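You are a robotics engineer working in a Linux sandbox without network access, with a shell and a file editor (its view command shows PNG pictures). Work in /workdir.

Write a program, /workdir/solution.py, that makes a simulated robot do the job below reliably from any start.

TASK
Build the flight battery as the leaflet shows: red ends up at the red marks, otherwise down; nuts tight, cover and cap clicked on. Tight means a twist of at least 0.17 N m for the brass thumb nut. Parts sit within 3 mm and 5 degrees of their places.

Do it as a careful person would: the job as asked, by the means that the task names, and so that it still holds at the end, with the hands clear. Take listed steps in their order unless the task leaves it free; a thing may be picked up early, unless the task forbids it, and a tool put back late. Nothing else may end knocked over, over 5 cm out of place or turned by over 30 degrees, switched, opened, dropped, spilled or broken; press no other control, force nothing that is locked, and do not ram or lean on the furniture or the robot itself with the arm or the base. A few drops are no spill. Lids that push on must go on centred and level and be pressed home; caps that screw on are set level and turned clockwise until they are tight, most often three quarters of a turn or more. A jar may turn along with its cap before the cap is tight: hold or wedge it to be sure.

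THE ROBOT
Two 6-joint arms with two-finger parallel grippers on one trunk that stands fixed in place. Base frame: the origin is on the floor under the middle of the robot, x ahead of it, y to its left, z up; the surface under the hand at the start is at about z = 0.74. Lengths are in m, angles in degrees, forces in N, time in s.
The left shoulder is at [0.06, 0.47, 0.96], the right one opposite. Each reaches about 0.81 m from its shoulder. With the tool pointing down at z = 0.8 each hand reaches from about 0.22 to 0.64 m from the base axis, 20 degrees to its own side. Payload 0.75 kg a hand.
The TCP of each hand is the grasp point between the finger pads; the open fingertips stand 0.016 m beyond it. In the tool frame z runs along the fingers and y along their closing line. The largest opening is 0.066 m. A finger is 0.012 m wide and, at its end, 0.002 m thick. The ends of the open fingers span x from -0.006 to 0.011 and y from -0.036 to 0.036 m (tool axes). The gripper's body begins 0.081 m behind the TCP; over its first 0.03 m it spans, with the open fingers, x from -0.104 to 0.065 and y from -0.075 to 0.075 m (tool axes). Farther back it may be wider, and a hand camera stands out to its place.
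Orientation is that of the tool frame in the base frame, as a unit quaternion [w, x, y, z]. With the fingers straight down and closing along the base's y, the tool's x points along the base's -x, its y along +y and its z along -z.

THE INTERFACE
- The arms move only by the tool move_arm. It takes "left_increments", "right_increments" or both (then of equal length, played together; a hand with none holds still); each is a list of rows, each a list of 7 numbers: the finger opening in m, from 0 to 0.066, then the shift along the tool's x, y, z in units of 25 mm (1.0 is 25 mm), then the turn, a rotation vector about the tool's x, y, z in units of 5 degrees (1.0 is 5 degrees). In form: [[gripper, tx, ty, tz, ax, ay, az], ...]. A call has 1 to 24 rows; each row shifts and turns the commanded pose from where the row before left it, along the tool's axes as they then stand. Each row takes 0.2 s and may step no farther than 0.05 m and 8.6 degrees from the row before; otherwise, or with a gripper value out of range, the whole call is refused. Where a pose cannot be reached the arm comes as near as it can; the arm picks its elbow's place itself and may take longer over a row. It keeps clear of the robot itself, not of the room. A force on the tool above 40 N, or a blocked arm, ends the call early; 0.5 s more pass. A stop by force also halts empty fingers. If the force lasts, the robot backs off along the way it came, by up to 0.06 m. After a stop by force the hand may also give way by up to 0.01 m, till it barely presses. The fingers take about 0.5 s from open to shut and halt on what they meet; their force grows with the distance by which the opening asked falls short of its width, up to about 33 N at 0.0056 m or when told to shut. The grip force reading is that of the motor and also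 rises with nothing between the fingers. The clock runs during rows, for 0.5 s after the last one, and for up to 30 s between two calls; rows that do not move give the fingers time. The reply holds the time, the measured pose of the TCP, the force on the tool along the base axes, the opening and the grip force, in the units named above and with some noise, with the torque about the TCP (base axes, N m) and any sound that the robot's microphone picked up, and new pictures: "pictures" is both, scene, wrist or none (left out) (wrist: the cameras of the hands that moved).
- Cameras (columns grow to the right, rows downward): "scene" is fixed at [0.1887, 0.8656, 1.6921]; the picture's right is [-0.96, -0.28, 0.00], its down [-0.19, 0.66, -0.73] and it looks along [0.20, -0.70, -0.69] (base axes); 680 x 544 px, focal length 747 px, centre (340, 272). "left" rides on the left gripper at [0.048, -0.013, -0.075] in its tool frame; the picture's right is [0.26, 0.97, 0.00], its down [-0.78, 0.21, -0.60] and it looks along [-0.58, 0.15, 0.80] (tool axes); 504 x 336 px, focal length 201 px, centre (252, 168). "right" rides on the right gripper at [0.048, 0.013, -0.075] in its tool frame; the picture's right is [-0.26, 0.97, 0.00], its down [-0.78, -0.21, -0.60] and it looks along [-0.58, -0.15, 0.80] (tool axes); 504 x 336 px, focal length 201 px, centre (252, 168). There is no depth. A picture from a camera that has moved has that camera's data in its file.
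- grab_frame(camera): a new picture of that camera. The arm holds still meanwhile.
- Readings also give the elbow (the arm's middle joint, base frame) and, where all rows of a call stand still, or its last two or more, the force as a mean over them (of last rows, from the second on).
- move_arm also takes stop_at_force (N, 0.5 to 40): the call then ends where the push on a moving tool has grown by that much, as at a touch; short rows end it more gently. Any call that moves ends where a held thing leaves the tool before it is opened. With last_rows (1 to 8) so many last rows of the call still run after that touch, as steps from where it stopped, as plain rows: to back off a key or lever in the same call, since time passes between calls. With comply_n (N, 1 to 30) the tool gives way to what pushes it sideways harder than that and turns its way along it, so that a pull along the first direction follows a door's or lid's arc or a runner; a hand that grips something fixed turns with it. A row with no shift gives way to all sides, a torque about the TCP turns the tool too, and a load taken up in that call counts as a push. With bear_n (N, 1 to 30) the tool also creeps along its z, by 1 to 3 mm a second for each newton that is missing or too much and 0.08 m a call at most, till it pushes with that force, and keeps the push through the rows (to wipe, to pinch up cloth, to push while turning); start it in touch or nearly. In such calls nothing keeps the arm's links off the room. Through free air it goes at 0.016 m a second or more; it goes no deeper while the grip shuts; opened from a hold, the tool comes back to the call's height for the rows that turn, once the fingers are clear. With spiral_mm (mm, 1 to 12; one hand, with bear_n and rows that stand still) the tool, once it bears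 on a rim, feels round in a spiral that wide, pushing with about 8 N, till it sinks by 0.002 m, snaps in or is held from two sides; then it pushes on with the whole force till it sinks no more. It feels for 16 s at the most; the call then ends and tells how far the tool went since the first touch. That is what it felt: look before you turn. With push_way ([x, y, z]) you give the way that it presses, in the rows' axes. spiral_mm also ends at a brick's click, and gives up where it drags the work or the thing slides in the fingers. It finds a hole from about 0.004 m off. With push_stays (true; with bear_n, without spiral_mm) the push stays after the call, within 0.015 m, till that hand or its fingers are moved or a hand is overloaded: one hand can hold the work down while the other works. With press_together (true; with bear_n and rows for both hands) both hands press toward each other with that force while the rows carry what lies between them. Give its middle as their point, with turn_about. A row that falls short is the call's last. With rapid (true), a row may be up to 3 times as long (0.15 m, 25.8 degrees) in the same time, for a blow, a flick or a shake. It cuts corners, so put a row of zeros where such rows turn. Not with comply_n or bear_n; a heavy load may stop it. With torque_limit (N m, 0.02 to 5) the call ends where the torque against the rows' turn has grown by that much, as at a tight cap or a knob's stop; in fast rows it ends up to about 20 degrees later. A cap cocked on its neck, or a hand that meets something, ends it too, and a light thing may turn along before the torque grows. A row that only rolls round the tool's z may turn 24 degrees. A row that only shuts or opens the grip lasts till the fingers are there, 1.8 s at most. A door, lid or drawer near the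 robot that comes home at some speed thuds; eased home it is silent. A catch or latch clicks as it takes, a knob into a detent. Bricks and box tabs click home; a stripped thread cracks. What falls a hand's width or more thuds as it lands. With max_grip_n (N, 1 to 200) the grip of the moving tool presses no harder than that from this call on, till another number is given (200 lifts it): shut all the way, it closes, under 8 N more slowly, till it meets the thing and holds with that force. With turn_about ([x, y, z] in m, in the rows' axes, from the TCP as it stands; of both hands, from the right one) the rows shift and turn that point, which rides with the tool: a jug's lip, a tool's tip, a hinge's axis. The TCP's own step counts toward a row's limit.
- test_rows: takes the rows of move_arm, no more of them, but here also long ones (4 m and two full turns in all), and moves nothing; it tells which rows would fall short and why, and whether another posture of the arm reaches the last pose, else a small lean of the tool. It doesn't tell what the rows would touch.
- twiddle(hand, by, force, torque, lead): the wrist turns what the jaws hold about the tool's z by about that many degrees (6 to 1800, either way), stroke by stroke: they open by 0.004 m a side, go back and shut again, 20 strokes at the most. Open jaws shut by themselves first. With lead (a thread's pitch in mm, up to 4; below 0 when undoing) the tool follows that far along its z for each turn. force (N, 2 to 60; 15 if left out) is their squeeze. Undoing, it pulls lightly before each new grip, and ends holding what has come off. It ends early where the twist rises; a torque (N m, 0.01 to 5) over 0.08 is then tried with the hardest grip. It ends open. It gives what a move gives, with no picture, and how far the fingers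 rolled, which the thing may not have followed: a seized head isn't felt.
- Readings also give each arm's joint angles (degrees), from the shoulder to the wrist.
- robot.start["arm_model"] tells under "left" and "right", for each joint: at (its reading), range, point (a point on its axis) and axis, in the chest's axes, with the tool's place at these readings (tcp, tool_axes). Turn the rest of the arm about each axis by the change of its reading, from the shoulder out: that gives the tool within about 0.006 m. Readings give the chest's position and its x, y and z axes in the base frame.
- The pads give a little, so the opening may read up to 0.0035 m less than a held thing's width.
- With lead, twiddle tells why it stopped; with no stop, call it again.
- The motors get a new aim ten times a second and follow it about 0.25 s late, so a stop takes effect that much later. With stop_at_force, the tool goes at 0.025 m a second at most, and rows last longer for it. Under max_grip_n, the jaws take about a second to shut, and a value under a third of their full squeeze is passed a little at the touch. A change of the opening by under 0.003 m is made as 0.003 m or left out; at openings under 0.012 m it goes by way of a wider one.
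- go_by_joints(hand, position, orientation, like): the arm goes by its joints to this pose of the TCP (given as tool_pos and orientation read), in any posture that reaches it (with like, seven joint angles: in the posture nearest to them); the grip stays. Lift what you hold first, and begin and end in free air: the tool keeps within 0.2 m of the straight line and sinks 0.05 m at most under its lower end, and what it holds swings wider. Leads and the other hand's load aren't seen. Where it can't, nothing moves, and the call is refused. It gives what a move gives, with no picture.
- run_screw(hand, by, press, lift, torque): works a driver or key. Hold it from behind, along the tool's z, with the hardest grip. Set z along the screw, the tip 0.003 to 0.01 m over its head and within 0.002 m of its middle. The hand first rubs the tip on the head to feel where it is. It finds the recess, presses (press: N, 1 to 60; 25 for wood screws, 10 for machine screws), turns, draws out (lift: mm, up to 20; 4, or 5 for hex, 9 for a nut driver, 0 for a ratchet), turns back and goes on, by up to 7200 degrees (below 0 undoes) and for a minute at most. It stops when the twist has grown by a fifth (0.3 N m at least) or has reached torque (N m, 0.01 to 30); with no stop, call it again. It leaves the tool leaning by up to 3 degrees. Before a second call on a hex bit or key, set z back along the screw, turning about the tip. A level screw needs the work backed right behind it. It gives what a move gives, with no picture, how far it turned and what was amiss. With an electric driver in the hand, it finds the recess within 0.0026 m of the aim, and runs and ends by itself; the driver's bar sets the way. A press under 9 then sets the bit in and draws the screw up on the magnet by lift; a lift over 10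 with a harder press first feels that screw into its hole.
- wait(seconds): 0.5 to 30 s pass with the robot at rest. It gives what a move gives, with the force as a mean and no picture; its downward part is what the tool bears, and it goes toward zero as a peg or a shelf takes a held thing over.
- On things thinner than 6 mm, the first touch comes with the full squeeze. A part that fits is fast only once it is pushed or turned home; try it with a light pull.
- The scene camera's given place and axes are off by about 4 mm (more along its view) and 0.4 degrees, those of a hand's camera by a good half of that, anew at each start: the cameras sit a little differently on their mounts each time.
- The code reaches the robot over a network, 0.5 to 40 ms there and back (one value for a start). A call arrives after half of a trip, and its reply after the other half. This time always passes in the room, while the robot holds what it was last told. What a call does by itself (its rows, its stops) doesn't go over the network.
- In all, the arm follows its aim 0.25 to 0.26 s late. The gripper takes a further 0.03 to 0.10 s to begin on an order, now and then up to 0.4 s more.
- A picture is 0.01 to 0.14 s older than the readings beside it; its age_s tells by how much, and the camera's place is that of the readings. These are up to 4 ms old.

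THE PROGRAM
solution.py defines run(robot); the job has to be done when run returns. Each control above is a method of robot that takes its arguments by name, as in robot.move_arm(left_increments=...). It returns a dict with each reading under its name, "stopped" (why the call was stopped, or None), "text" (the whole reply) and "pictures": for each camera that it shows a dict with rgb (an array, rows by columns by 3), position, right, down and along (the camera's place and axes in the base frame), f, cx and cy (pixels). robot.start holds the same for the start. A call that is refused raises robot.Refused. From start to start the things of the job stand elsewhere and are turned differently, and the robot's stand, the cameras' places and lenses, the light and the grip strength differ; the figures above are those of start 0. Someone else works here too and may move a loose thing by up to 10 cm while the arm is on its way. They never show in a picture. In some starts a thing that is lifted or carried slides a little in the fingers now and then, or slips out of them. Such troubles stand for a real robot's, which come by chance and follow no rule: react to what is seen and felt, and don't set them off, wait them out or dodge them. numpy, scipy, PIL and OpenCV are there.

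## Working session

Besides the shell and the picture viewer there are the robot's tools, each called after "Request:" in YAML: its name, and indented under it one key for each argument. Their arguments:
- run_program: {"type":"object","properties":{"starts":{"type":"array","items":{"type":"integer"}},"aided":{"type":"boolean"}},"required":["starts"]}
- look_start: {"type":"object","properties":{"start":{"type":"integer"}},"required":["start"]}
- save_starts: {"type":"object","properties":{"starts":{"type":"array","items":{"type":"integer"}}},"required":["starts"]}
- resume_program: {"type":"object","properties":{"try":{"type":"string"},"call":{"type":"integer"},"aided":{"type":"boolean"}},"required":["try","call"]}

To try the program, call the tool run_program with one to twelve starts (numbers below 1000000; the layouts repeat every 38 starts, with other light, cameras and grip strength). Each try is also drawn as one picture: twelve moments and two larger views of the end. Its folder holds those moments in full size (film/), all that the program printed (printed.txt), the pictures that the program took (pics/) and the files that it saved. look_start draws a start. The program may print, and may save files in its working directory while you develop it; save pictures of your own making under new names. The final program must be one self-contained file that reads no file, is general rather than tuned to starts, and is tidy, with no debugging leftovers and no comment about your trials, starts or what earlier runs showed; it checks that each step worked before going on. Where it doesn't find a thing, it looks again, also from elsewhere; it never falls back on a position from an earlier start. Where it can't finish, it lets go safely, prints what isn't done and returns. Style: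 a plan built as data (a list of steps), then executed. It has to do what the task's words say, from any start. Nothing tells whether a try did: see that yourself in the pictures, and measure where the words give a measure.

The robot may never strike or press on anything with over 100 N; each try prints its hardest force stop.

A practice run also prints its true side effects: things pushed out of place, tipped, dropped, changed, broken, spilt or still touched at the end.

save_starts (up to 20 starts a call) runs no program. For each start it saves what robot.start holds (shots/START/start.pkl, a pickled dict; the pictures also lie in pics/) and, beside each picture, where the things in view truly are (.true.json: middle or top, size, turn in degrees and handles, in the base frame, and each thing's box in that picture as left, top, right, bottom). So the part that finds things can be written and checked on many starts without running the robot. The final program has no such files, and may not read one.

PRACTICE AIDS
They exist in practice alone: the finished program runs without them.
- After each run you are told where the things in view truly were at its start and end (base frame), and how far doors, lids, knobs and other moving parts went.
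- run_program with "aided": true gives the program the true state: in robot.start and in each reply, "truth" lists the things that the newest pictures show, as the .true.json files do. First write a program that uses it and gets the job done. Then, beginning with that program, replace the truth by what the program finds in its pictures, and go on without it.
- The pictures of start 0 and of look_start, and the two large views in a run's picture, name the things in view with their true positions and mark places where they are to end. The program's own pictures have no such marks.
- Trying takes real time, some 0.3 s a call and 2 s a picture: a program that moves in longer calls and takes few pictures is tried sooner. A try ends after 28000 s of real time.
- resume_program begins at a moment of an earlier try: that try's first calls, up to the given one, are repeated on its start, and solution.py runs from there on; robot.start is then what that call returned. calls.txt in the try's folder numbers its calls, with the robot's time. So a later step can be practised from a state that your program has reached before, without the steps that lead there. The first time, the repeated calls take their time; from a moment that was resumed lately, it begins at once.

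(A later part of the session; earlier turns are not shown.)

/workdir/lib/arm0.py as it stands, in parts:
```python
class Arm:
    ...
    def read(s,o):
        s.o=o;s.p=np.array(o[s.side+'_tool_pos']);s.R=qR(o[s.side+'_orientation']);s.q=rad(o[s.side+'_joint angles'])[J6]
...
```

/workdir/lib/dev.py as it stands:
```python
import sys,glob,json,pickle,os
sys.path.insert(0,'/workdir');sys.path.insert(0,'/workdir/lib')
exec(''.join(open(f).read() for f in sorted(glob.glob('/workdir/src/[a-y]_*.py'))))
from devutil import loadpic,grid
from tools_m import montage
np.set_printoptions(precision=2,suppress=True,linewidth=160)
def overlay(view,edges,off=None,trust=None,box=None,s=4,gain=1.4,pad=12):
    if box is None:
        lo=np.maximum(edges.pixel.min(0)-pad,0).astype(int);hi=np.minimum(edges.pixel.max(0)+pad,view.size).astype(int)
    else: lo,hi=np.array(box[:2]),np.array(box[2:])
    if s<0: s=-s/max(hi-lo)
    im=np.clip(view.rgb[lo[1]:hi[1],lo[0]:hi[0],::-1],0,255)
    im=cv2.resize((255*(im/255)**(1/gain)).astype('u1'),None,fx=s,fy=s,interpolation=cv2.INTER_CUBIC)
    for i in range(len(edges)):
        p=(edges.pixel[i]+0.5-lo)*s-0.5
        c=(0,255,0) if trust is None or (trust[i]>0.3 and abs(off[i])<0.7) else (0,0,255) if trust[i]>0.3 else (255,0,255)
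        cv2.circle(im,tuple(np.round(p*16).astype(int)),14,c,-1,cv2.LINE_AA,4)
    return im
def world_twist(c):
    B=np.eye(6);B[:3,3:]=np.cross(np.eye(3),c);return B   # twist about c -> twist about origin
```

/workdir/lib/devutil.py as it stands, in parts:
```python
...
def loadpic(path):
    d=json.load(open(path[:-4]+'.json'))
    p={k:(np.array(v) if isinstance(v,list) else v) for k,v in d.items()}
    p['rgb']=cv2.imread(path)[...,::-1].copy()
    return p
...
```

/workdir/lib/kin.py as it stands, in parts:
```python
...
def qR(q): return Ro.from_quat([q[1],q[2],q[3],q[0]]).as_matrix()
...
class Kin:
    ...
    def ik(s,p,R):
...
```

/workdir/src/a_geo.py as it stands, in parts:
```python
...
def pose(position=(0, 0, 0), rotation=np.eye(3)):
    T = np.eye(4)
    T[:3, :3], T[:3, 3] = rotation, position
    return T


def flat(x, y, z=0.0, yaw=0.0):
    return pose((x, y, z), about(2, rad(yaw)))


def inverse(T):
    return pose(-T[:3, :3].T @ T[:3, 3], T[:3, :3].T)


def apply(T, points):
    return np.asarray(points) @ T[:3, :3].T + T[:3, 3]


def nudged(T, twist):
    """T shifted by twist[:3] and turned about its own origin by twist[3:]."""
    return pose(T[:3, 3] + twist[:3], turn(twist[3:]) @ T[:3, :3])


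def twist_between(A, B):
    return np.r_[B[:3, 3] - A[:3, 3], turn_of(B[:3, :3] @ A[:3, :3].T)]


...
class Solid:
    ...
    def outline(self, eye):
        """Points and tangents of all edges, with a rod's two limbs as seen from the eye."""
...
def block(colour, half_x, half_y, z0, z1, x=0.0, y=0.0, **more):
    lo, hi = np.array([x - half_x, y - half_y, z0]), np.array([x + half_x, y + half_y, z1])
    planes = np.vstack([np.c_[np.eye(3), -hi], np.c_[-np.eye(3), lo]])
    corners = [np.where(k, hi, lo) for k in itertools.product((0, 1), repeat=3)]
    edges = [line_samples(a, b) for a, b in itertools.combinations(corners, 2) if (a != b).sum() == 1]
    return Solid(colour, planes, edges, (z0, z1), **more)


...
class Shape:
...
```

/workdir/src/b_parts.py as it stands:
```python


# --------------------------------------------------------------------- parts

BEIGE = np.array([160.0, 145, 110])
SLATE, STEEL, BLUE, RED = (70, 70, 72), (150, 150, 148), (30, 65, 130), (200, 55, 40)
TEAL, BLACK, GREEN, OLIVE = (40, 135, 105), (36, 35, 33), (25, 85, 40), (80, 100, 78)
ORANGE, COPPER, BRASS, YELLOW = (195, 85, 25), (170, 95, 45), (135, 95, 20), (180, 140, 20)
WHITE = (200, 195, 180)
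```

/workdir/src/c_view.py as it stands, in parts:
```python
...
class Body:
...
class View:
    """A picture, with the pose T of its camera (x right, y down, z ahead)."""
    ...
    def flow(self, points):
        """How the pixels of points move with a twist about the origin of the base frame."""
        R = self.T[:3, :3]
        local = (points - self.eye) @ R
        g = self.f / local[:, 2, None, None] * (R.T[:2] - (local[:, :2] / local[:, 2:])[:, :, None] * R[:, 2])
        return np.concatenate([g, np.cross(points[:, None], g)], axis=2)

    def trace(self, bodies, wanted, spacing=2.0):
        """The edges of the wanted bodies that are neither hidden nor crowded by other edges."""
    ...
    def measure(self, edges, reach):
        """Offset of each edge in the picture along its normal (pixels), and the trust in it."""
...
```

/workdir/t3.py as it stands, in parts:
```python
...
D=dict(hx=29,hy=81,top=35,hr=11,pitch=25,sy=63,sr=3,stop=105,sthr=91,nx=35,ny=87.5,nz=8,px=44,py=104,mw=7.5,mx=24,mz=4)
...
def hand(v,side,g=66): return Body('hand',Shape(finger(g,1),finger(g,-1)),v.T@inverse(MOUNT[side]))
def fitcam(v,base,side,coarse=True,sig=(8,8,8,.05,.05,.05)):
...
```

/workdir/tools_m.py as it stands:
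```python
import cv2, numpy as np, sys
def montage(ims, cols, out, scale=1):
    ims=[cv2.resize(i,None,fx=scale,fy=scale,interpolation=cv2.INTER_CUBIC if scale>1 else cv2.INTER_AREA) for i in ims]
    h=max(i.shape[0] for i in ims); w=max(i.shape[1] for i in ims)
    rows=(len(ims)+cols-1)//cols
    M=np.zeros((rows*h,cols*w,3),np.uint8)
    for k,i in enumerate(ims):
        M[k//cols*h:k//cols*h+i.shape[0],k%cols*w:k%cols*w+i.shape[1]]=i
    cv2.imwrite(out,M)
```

View /workdir/v/m.png

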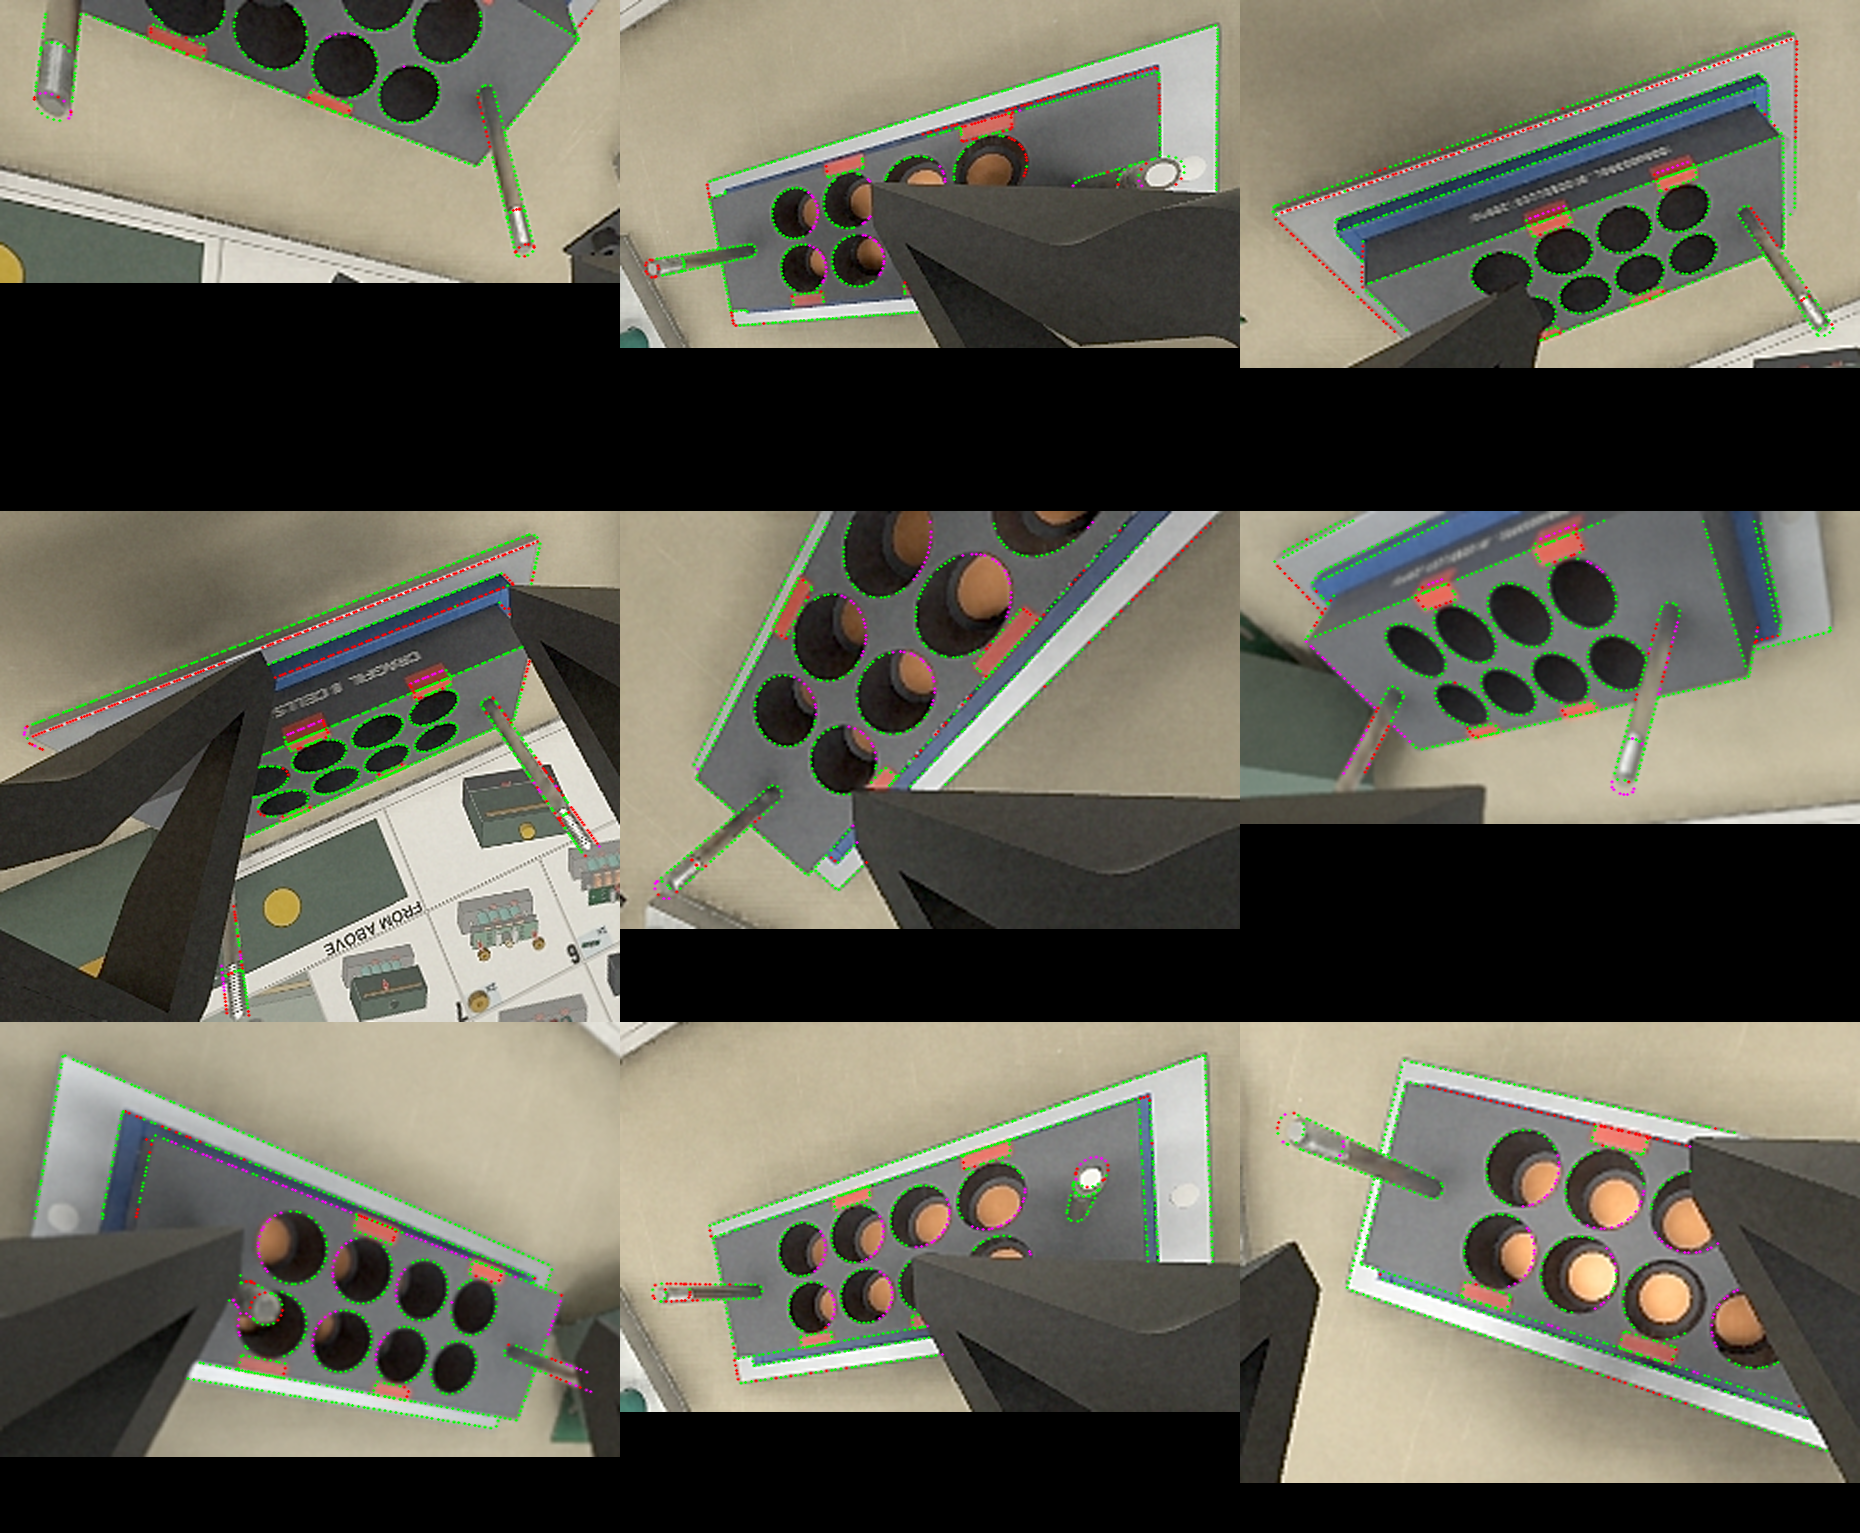

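```bash
cd /workdir && cat > lib/dims.py <<'EOF'
from scipy.spatial import cKDTree
def dims_jac(shape,D,free,v,e,body):
    eye=apply(inverse(body.T),v.eye);loc=apply(inverse(body.T),e.point)
    def al(D): return np.vstack([s.outline(eye) for s in shape(D).solids if s.traced])
    g=np.einsum('ni,nij->nj',e.normal,v.flow(e.point))[:,:3]@body.T[:3,:3]
    def disp(A):
        _,i=cKDTree(A[:,:3]).query(loc);d=A[i,:3]-loc;d-=A[i,3:]*(d*A[i,3:]).sum(1)[:,None];return (g*d).sum(1)
    return np.array([(disp(al({**D,k:D[k]+.01}))-disp(al({**D,k:D[k]-.01})))/.02 for k in free]).T.clip(-10,10)
def fit_dims(shape,D,free,items,rounds=(3,2,1.5,1.5),sig=(8,8,8,.05,.05,.05),bias=True):
    # items: (view, body, others, side); the camera of each view is free
    for reach in rounds:
        P=len(free)+2;rows=[]
        for v,body,others,side in items:
            body.shape=shape(D);e=v.trace([body]+others(v),[body]);off,tr=v.measure(e,reach)
            Jc=np.einsum('ni,nij->nj',e.normal,-v.flow(e.point)@world_twist(v.eye))
            Jb=np.zeros((len(e),2));Jb[:,int(side=='left')]=-e.step.sum(1)/norm(e.step,axis=1)/1.73*bias
            rows.append([np.c_[dims_jac(shape,D,free,v,e,body),Jb],Jc,off,tr,np.zeros(6),e])
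        x=np.zeros(P)
        for it in range(6):
            H=np.eye(P)*.02;b=np.zeros(P);back=[]
            for r in rows:
                A,C,off,tr,d,e=r;w=tr/(1+((off-A@x-C@d)/(reach/4))**2)
                Ci=np.linalg.inv(C.T@(C*w[:,None])+np.diag(.1/np.array(sig)**2));AC=A.T@(C*w[:,None]);cb=C.T@(w*off)
                H+=A.T@(A*w[:,None])-AC@Ci@AC.T;b+=A.T@(w*off)-AC@Ci@cb;back.append((Ci,AC,cb))
            x=np.linalg.solve(H,b)
            for r,(Ci,AC,cb) in zip(rows,back): r[4]=Ci@(cb-AC.T@x)
        for (v,*_),r in zip(items,rows): v.T=nudged(v.T,r[4])
        for k,dx in zip(free,x): D[k]=round(D[k]+dx,2)
        res=np.concatenate([(r[2]-r[0]@x-r[1]@r[4])[r[3]>.3] for r in rows])
    print({k:float(D[k]) for k in free},'bias r,l',x[-2:],'mad',round(1.48*np.median(abs(res)),3),'sd',(np.sqrt(np.diag(np.linalg.inv(H)))*.5).round(2))
    return rows
EOF
cat > t4.py <<'EOF'
__name__='x';exec(open('t3.py').read());exec(open('lib/dims.py').read())
D.update(mz=7,stop=104,sr=2.9,pz=0,tr=2.9)
def shape(D):
    d=type('o',(),D);p=d.pitch
    holes=[(x*p,y*p,d.hr) for x in (-.5,.5) for y in (-1.5,-.5,.5,1.5)]
    marks=[block(RED,(d.hx+.1-d.mx)/2,d.mw,d.top-d.mz,d.top+.1,np.sign(x)*(d.hx+.1+d.mx)/2,y*p) for x,y in ((-1,1.5),(-1,-.5),(1,.5),(1,-1.5))]
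    return Shape(block(SLATE,d.hx,d.hy,0,d.top,holes=holes),block(BLACK,25,50,0,4,traced=False),*marks,*[rod(COPPER,d.cr,3,d.cz,x,y) for x,y,r in holes],
      *[rod((110,100,85),d.sr,d.top,d.sthr,0,s*d.sy) for s in (1,-1)],*[rod((170,170,165),d.tr,d.sthr,d.stop,0,s*d.sy) for s in (1,-1)],
      block(BLUE,d.nx,d.ny,d.pz,d.nz,d.ox,d.oy),block(STEEL,d.px,d.py,-6,d.pz,d.ox,d.oy))
D.update(cr=7,cz=5,ox=0,oy=0)
base=Body('base',shape(D),flat(575,-30,746));items=[]
for n in ('008_right','012_right','018_right','019_right','015_right','043_left','046_left','011_right','013_right','001_right'):
    v=View(loadpic('runs/005_start0/pics/%s.png'%n));side=n[4:];fitcam(v,base,side)
    items.append((v,base,lambda v,side=side:[hand(v,side)],side))
rows=fit_dims(shape,D,[k for k in D if k not in('hy','top')],items)
montage([overlay(it[0],r[5],r[2],r[3],s=-900) for it,r in zip(items,rows)][1:5],2,'v/m.png')
EOF
python t4.py
```

```text
{'hx': 29.21, 'hr': 11.07, 'pitch': 25.05, 'sy': 63.17, 'sr': 2.81, 'stop': 105.45, 'sthr': 89.64, 'nx': 35.42, 'ny': 87.45, 'nz': 9.05, 'px': 44.0, 'py': 103.82, 'mw': 8.02, 'mx': 23.9, 'mz': 7.77, 'pz': -1.28, 'tr': 2.91, 'cr': 7.0, 'cz': 5.0, 'ox': -0.23, 'oy': 0.04} bias r,l [-0.    0.23] mad 0.23 sd [0.02 0.02 0.02 0.04 0.02 0.11 0.09 0.03 0.05 0.07 0.03 0.06 0.04 0.04 0.09 0.05 0.02 3.54 3.54 0.03 0.04 0.02 0.02]
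```

View /workdir/v/m.png

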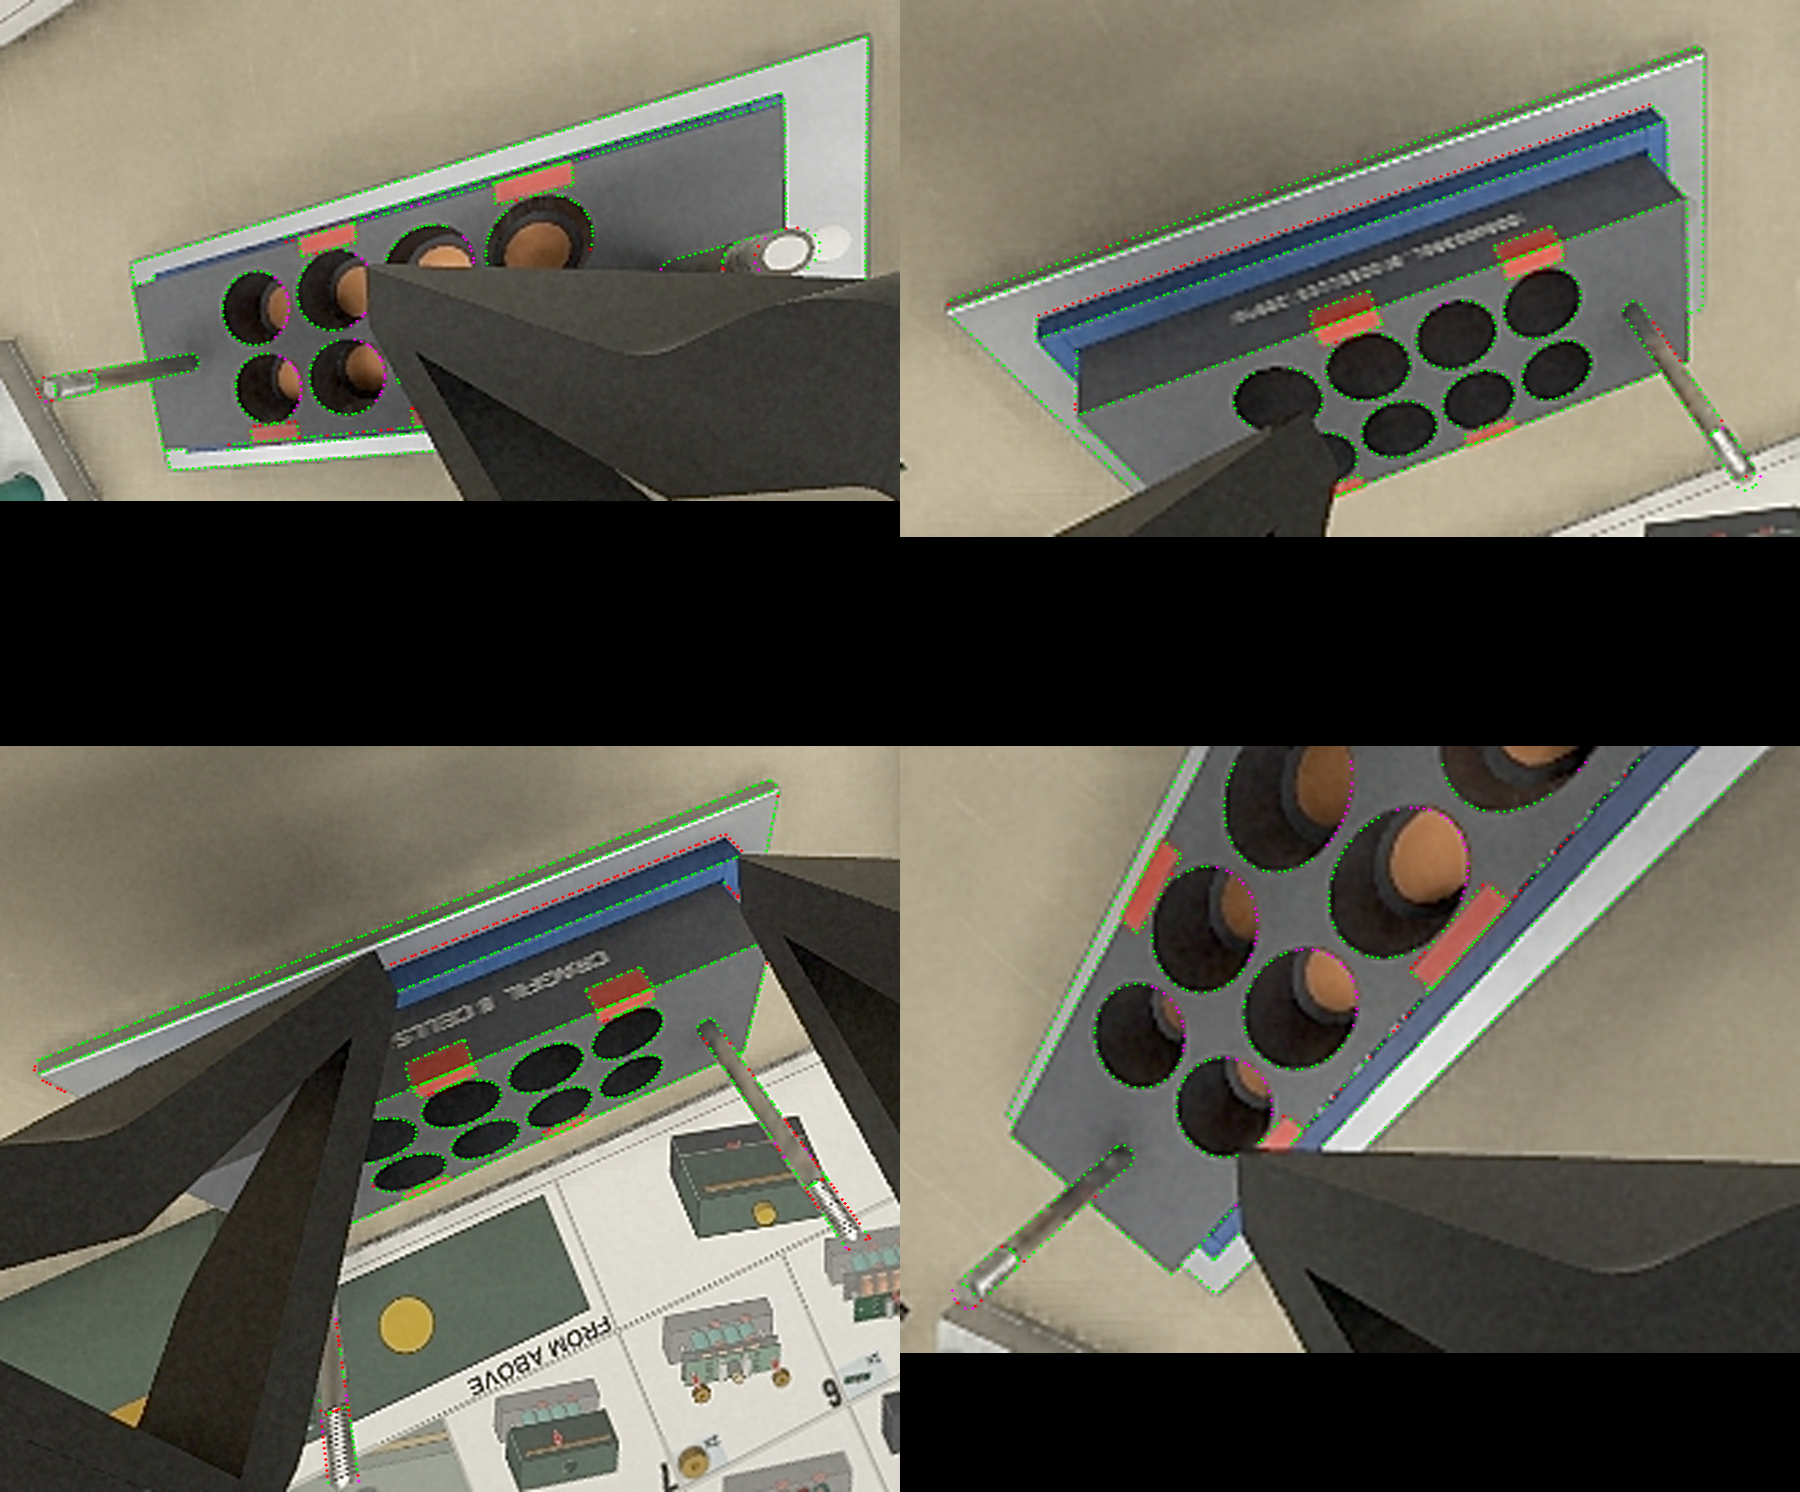

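```bash
cd /workdir && cat >> src/b_parts.py <<'EOF'

HOLES = [(x, y) for x in (12.5, -12.5) for y in (-37.5, -12.5, 12.5, 37.5)]
MARKS = [(-1, 37.5), (-1, -12.5), (1, 12.5), (1, -37.5)]
STUDS = (-63.0, 63.0)

NEST = Shape(block(BLUE, 35.4, 87.4, 0, 9, traced=True), block(STEEL, 44, 104, -6, -0.5))
BASE = Shape(
    block(SLATE, 29, 81, 9, 35, holes=[(x, y, 11.05) for x, y in HOLES]),
    block(BLACK, 25, 50, 9, 9.5, traced=False),
    *[rod(COPPER, 7.5, 9, 10, x, y, traced=False) for x, y in HOLES],
    *[block(RED, 2.7, 8, 27.2, 35.15, side * 26.6, y) for side, y in MARKS],
    *[rod((110, 100, 85), 2.85, 35, 89.6, 0, y) for y in STUDS],
    *[rod((170, 170, 165), 2.9, 89.6, 104.5, 0, y, traced=False) for y in STUDS])
EOF
cat > t5.py <<'EOF'
__name__='x';exec(open('t3.py').read())
L=pickle.load(open('runs/006_start0/log.pkl','rb'));print(type(L),len(L),L[0] if not isinstance(L[0],dict) else L[0].keys())
print(L[5]);print(sorted(os.listdir('runs/006_start0/pics'))[:16]);print(open('runs/006_start0/calls.txt').read()[:1200])
EOF
python t5.py; cat runs/006_start0/solution.py 2>/dev/null | tail -32
```

```text
<class 'list'> 184 dict_keys(['side', 'qc', 'o'])
{'side': 'right', 'qc': array([ 0.73,  0.71,  1.05,  0.01,  1.  , -0.02]), 'o': {'stopped': None, 'text': "time_s: 8.3\nleft_tool_pos: [0.3168, 0.7255, 1.011]\nleft_orientation: [-0.01, -0.001, 1.0, -0.01]\nleft_force: [-0.6, -1.2, -1.1]\nleft_wrist_torque: [0.02, -0.06, -0.02]\nleft_grip_width: 0.066\nleft_finger_force: 0.1\nleft_joint angles: [-44.8, 2.3, 0.0, 96.7, -0.1, 82.7, -44.7]\nleft_elbow: [0.1111, 0.5201, 1.2572]\nright_tool_pos: [0.512, -0.0661, 0.8981]\nright_orientation: [0.167, -0.357, 0.917, 0.067]\nright_force: [-0.4, -0.4, 2.7]\nright_wrist_torque: [-0.19, 0.06, -0.06]\nright_grip_width: 0.066\nright_finger_force: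 0.1\nright_joint angles: [41.6, 41.1, 0.0, 60.7, 0.6, 57.5, -1.2]\nright_elbow: [0.241, -0.3092, 1.1469]\nright joints allow a turn about the tool's z of: [170.0, -170.0]\nchest position: [0.0, 0.0002, 0.9601]\nchest axes: [[1.0, 0.0, 0.0], [0.0, 1.0, 0.0], [0.0, 0.0, 1.0]]", 'time_s': 8.3, 'left_tool_pos': [0.3168, 0.7255, 1.011], 'left_orientation': [-0.01, -0.001, 1.0, -0.01], 'left_force': [-0.6, -1.2, -1.1], 'left_wrist_torque': [0.02, -0.06, -0.02], 'left_grip_width': 0.066, 'left_finger_force': 0.1, 'left_joint angles': [-44.8, 2.3, 0.0, 96.7, -0.1, 82.7, -44.7], 'left_elbow': [0.1111, 0.5201, 1.2572], 'right_tool_pos': [0.512, -0.0661, 0.8981], 'right_orientation': [0.167, -0.357, 0.917, 0.067], 'right_force': [-0.4, -0.4, 2.7], 'right_wrist_torque': [-0.19, 0.06, -0.06], 'right_grip_width': 0.066, 'right_finger_force': 0.1, 'right_joint angles': [41.6, 41.1, 0.0, 60.7, 0.6, 57.5, -1.2], 'right_elbow': [0.241, -0.3092, 1.1469], "right joints allow a turn about the tool's z of": [170.0, -170.0], 'chest position': [0.0, 0.0002, 0.9601], 'chest axes': [[1.0, 0.0, 0.0], [0.0, 1.0, 0.0], [0.0, 0.0, 1.0]], 'pictures': {'right': {'position': array([ 0.45, -0.11,  0.95]), 'right': array([-0.48,  0.87,  0.09]), 'down': array([0.52, 0.2 , 0.83]), 'along': array([ 0.71,  0.44, -0.55]), 'f': 201.2, 'cx': 252.0, 'cy': 168.0, 'age_s': 0.136, 'rgb': array([[[151, 143, 111],
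        [154, 144, 112],
        [154, 146, 114],
        ...,
        [169, 158, 125],
        [169, 155, 124],
        [172, 157, 127]],

       [[151, 141, 110],
        [150, 140, 107],
        [156, 147, 115],
        ...,
        [171, 157, 128],
        [172, 157, 127],
        [170, 157, 126]],

       [[149, 138, 108],
        [147, 136, 105],
        [155, 144, 113],
        ...,
        [172, 159, 129],
        [170, 156, 125],
        [169, 155, 124]],

       ...,

       [[ 19,  14,  12],
        [ 18,  16,  14],
        [ 18,  16,  14],
        ...,
        [ 32,  29,  26],
        [ 32,  30,  27],
        [ 30,  30,  26]],

       [[ 26,  22,  21],
        [ 22,  21,  18],
        [ 19,  18,  16],
        ...,
        [ 33,  30,  27],
        [ 31,  29,  26],
        [ 29,  28,  24]],

       [[ 25,  20,  20],
        [ 21,  17,  16],
        [ 21,  20,  18],
        ...,
        [ 32,  30,  27],
        [ 30,  28,  27],
        [ 27,  27,  23]]], shape=(336, 504, 3), dtype=uint8)}}}}
['000_left.json', '000_left.png', '000_right.json', '000_right.png', '000_scene.json', '000_scene.png', '005_right.json', '005_right.png', '007_right.json', '007_right.png', '008_right.json', '008_right.png', '009_right.json', '009_right.png', '010_right.json', '010_right.png']
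1 1.5 s go_by_joints
2 2.4 s move_arm
3 3.7 s go_by_joints
4 4.6 s move_arm
5 5.5 s move_arm
6 6.4 s move_arm
7 7.3 s move_arm
8 8.3 s move_arm
9 9.2 s move_arm
10 10.1 s move_arm
11 11.0 s move_arm
12 11.9 s move_arm
13 12.8 s move_arm
14 13.8 s move_arm
15 14.7 s move_arm
16 15.6 s move_arm
17 16.5 s move_arm
18 17.4 s move_arm
19 18.3 s move_arm
20 19.3 s move_arm
21 20.2 s move_arm
22 21.1 s move_arm
23 22.0 s move_arm
24 22.9 s move_arm
25 23.9 s move_arm
26 24.8 s move_arm
27 25.7 s move_arm
28 26.6 s move_arm
29 27.5 s move_arm
30 28.4 s move_arm
31 29.4 s move_arm
32 30.3 s move_arm
33 31.2 s move_arm
34 32.1 s move_arm
35 33.0 s move_arm
36 34.0 s move_arm
37 34.9 s move_arm
38 35.8 s move_arm
39 36.7 s move_arm
40 37.6 s move_arm
41 38.6 s move_arm
42 39.5 s move_arm
43 40.4 s move_arm
44 41.3 s move_arm
45 42.2 s move_arm
46 43.2 s move_arm
47 44.1 s move_arm
48 45.0 s move_arm
49 45.9 s move_arm
50 46.8 s move_arm
51 47.8 s move_arm
52 48.7 s move_arm
53 49.6 s move_arm
54 50.5 s move_arm
55 51.4 s move_arm
56 52.3 s move_arm
57 53.3 s move_arm
58 54.2 s move_arm
59 55.1 s move_arm
60 56.0 s move_arm
61 56.9 s move_arm
62 57.9 s move_arm
63 58.8 s move_arm
64 59.7 s mov
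def step(A,q1,n=1,hold=1,pics=None,**kw):
    q0=A.qc;rows=[]
    for i in range(1,n+1):
        p1,R1=A.k.fk(q0+(q1-q0)*i/n)[:2]
        rows.append([A.g,*(A.cR.T@(p1-A.cp)/0.025),*(deg(logm(A.cR.T@R1))/5)])
        A.cp,A.cR=p1,R1
    rows+=[[A.g,0,0,0,0,0,0]]*hold
    A.qc=q1.copy()
    if pics: kw['pictures']=pics
    o=A.r.move_arm(**{A.side+'_increments':[list(map(float,r)) for r in rows]},**kw);A.read(o)
    LOG.append(dict(side=A.side,qc=q1.copy(),o={k:v for k,v in o.items() if k!='truth'}))
    return o
def gj(A,p,R):
    o=A.r.go_by_joints(hand=A.side,position=list(p),orientation=Rq(R));A.read(o)
    A.cp=np.array(p,float);A.cR=R.copy();A.qc=A.k.ik(p,R)
    print('gj',(A.p-p)*1000,deg(A.q-A.qc),o['time_s'],o['text'][:200])
    step(A,A.qc);print('  after',(A.p-p)*1000,deg(A.q-A.qc))
def run(robot):
    np.set_printoptions(precision=2,suppress=True,linewidth=200)
    for side,sg in (('right',1),('left',-1)):
        A=Arm(robot,side)
        gj(A,[0.45,-0.15*sg,0.95],ori(40*sg,20))
        gj(A,[0.52,-0.02-0.05*sg,0.91],ori(42*sg,22))
        for j in range(6):
            for d in ([0.5]*5+[-0.25]*12+[0.1]*5 if side=='right' else [2.5,-1,-1,-1,-1,1,1,1]):
                q=A.qc.copy();q[j]+=rad(d)*(0.5 if j==0 else 1)*(-1 if j==1 else 1)
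                o=step(A,q,pics='wrist' if side=='right' else None)
                print(j,deg(A.qc[j]).round(2),deg(A.q-A.qc),A.p*1000,o[side+'_force'])
        for i in range(3):
            o=robot.wait(seconds=5);A.read(o);print('wait',deg(A.q-A.qc),A.p*1000)
        A.go([0.35,-0.25*sg,1.0],ori(30*sg,0))
    pickle.dump(LOG,open('log.pkl','wb'))
```

```bash
cd /workdir && cat > t5.py <<'EOF'
__name__='x';exec(open('t3.py').read())
import kin
L=[l for l in pickle.load(open('runs/006_start0/log.pkl','rb')) if 'right' in l['o']['pictures']]
base=Body('base',Shape(*BASE.solids,*NEST.solids),flat(575,-30,746));K=kin.Kin('right');out=[];tw=None
for l in L:
    o=l['o'];v=View(o['pictures']['right']);T0=v.T.copy()
    if tw is not None: v.T=nudged(v.T,tw)
    e,off,tr,_=fitcam(v,base,'right',tw is None);tw=twist_between(T0,v.T)
    q=K.ik(np.array(o['right_tool_pos']),kin.qR(o['right_orientation']))
    tool=pose(1000*np.array(o['right_tool_pos']),kin.qR(o['right_orientation']))
    tt=v.T@inverse(T0)@tool
    qt=K.ik(tt[:3,3]/1000,tt[:3,:3])
    out.append(np.r_[deg(l['qc']),deg(q),deg(qt-q),twist_between(tool,tt)[:3],((tr>.3)&(abs(off)<.7)).mean()])
out=np.array(out);np.save('v/o.npy',out)
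EOF
python t5.py; python - <<'EOF'
import numpy as np,cv2
o=np.load('/workdir/v/o.npy')
W,H=1500,130
im=np.full((H*9,W,3),255,'u1')
def pl(k,y,c,sc):
    pts=np.c_[np.arange(len(y))*11+30,k*H+H/2-y*sc].astype(int)
    cv2.polylines(im,[pts],False,c,1,cv2.LINE_AA)
    for p in pts: cv2.circle(im,tuple(p),2,c,-1)
for j in range(6):
    m=np.median(o[:,6+j])
    pl(j,o[:,j]-m,(180,180,180),20);pl(j,o[:,6+j]-m,(255,0,0),20);pl(j,o[:,12+j]-np.median(o[:,12+j]),(0,0,255),60)
    cv2.putText(im,'j%d true-read med %.2f (red, 60px/deg)'%(j,np.median(o[:,12+j])),(5,j*H+15),0,.5,(0,0,0));cv2.line(im,(0,j*H),(W,j*H),(0,0,0))
for j in range(3):
    pl(6+j,o[:,18+j]-np.median(o[:,18+j]),(0,128,0),30);cv2.putText(im,'xyz%d med %.2f (30px/mm)'%(j,np.median(o[:,18+j])),(5,(6+j)*H+15),0,.5,(0,0,0));cv2.line(im,(0,(6+j)*H),(W,(6+j)*H),(0,0,0))
cv2.imwrite('/workdir/v/m.png',im);print(o[:,-1].min())
EOF
```

```text
0.8977272727272727
```

View /workdir/v/m.png

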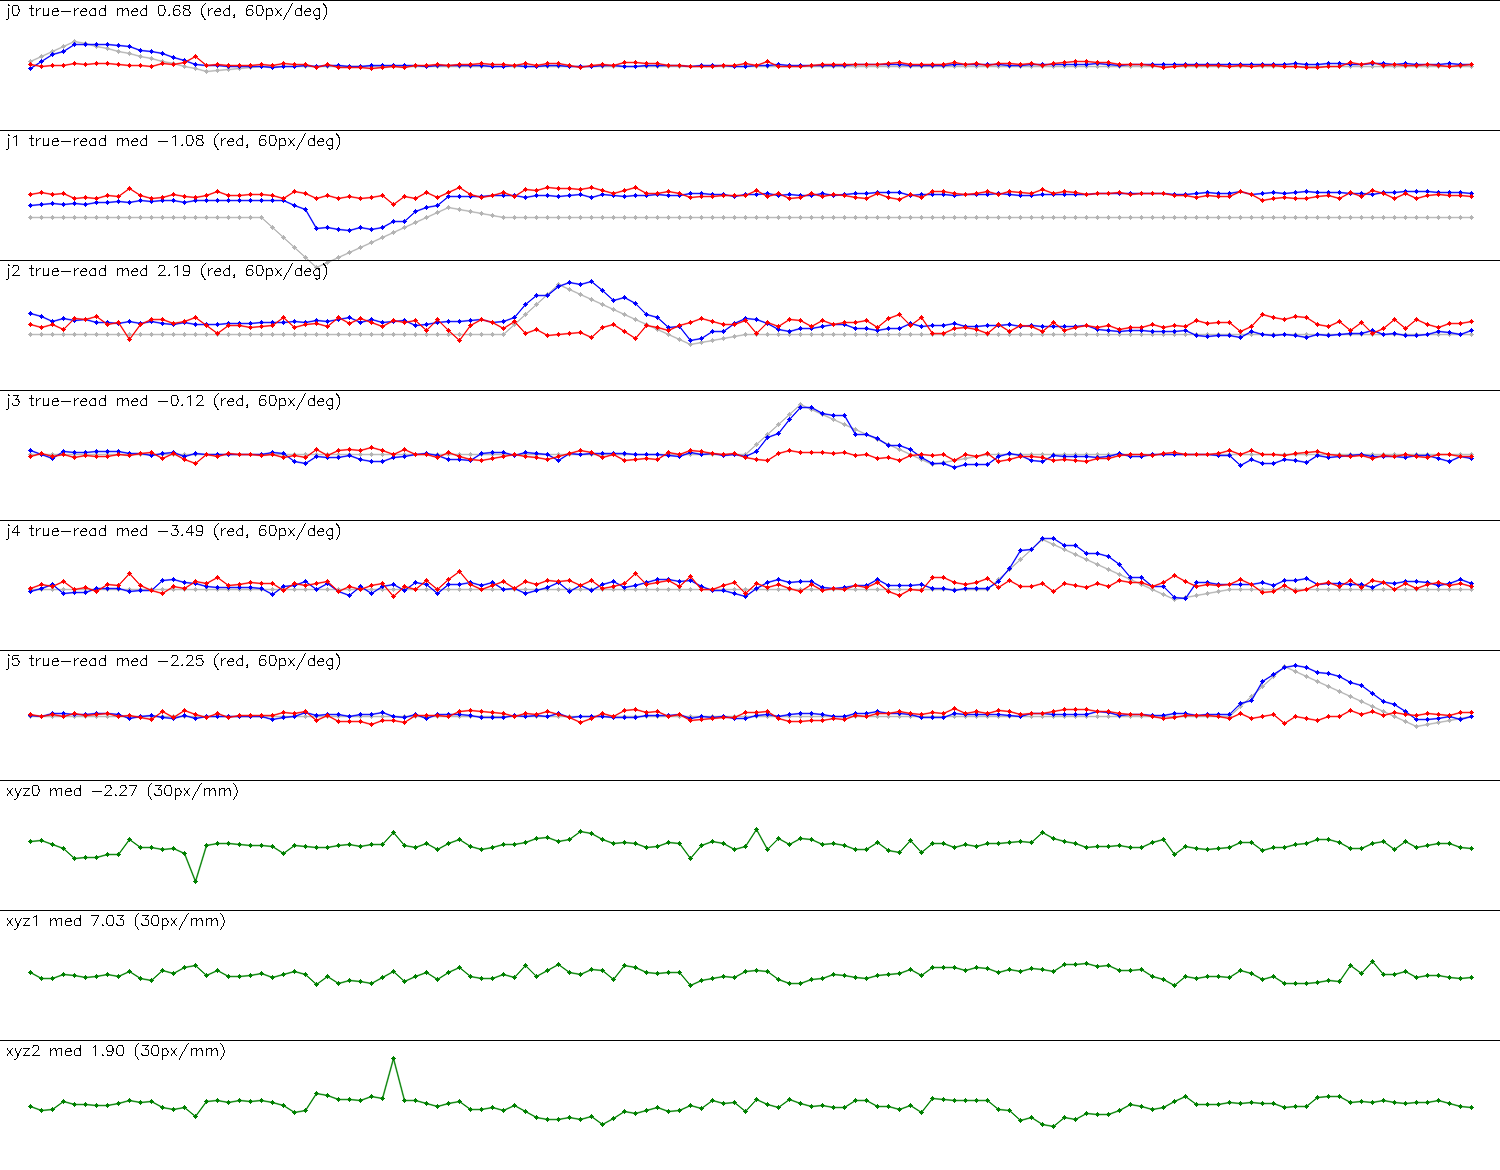

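```bash
cd /workdir && ls runs/007_start0/pics/*.png | xargs -n1 basename | tr '\n' ' '; ls runs/008_start0/pics/*.png | xargs -n1 basename | tr '\n' ' '; python -c "
import cv2,glob,numpy as np
from tools_m import montage
F=sorted(glob.glob('runs/007_start0/pics/*.png'))
ims=[(255*(cv2.imread(f)/255)**.6).astype('u1') for f in F if 'scene' not in f][-14:]
for i,f in zip(ims,[f for f in F if 'scene' not in f][-14:]): cv2.putText(i,f[-14:],(5,20),0,.6,(0,0,255),2)
montage(ims,4,'v/m.png',0.9)
"
```

```text
000_left.png 000_right.png 000_scene.png 001_right.png 004_left.png 004_scene.png 005_right.png 006_left.png 007_right.png 008_left.png 009_right.png 011_left.png 012_left.png 013_right.png 015_left.png 018_right.png 019_left.png 022_left.png 025_right.png 026_right.png 027_right.png 028_right.png 029_right.png 030_right.png 031_right.png 032_right.png 033_right.png 050_right.png 052_right.png 052_scene.png 053_left.png 053_right.png 053_scene.png 054_right.png 055_right.png 056_right.png 057_right.png 059_right.png 060_right.png 061_right.png 062_right.png 063_right.png 065_right.png 066_right.png 067_right.png 068_left.png 
```

View /workdir/v/m.png

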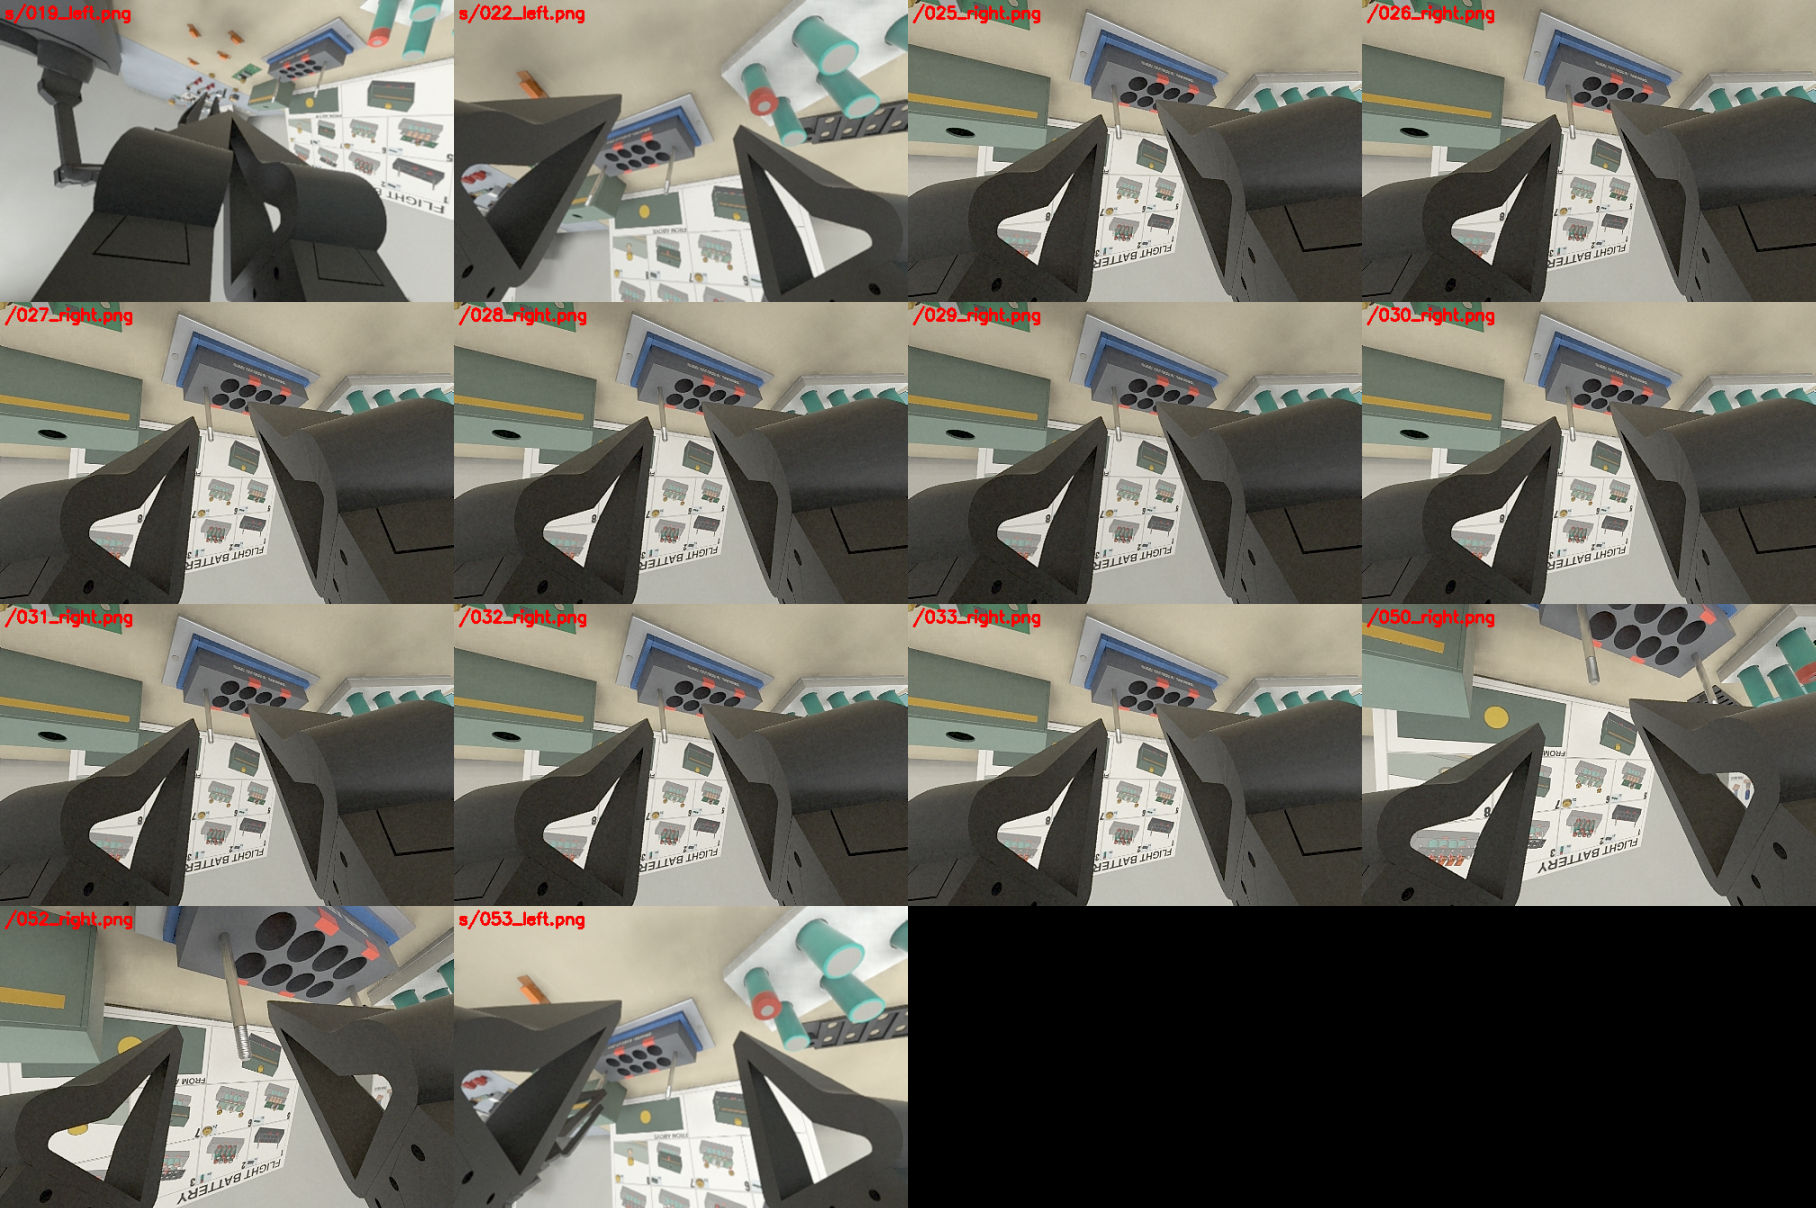

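```bash
cd /workdir && python -c "
import cv2,glob,numpy as np
from tools_m import montage
F=['runs/007_start0/pics/%s.png'%n for n in ('004_left','006_left','008_left','011_left','012_left','015_left','005_right','013_right','018_right')]
ims=[(255*(cv2.imread(f)/255)**.6).astype('u1') for f in F]
for i,f in zip(ims,F): cv2.putText(i,f[-14:],(5,20),0,.6,(0,0,255),2)
montage(ims,3,'v/m.png',1.25)
"
```

```text
(no output)
```

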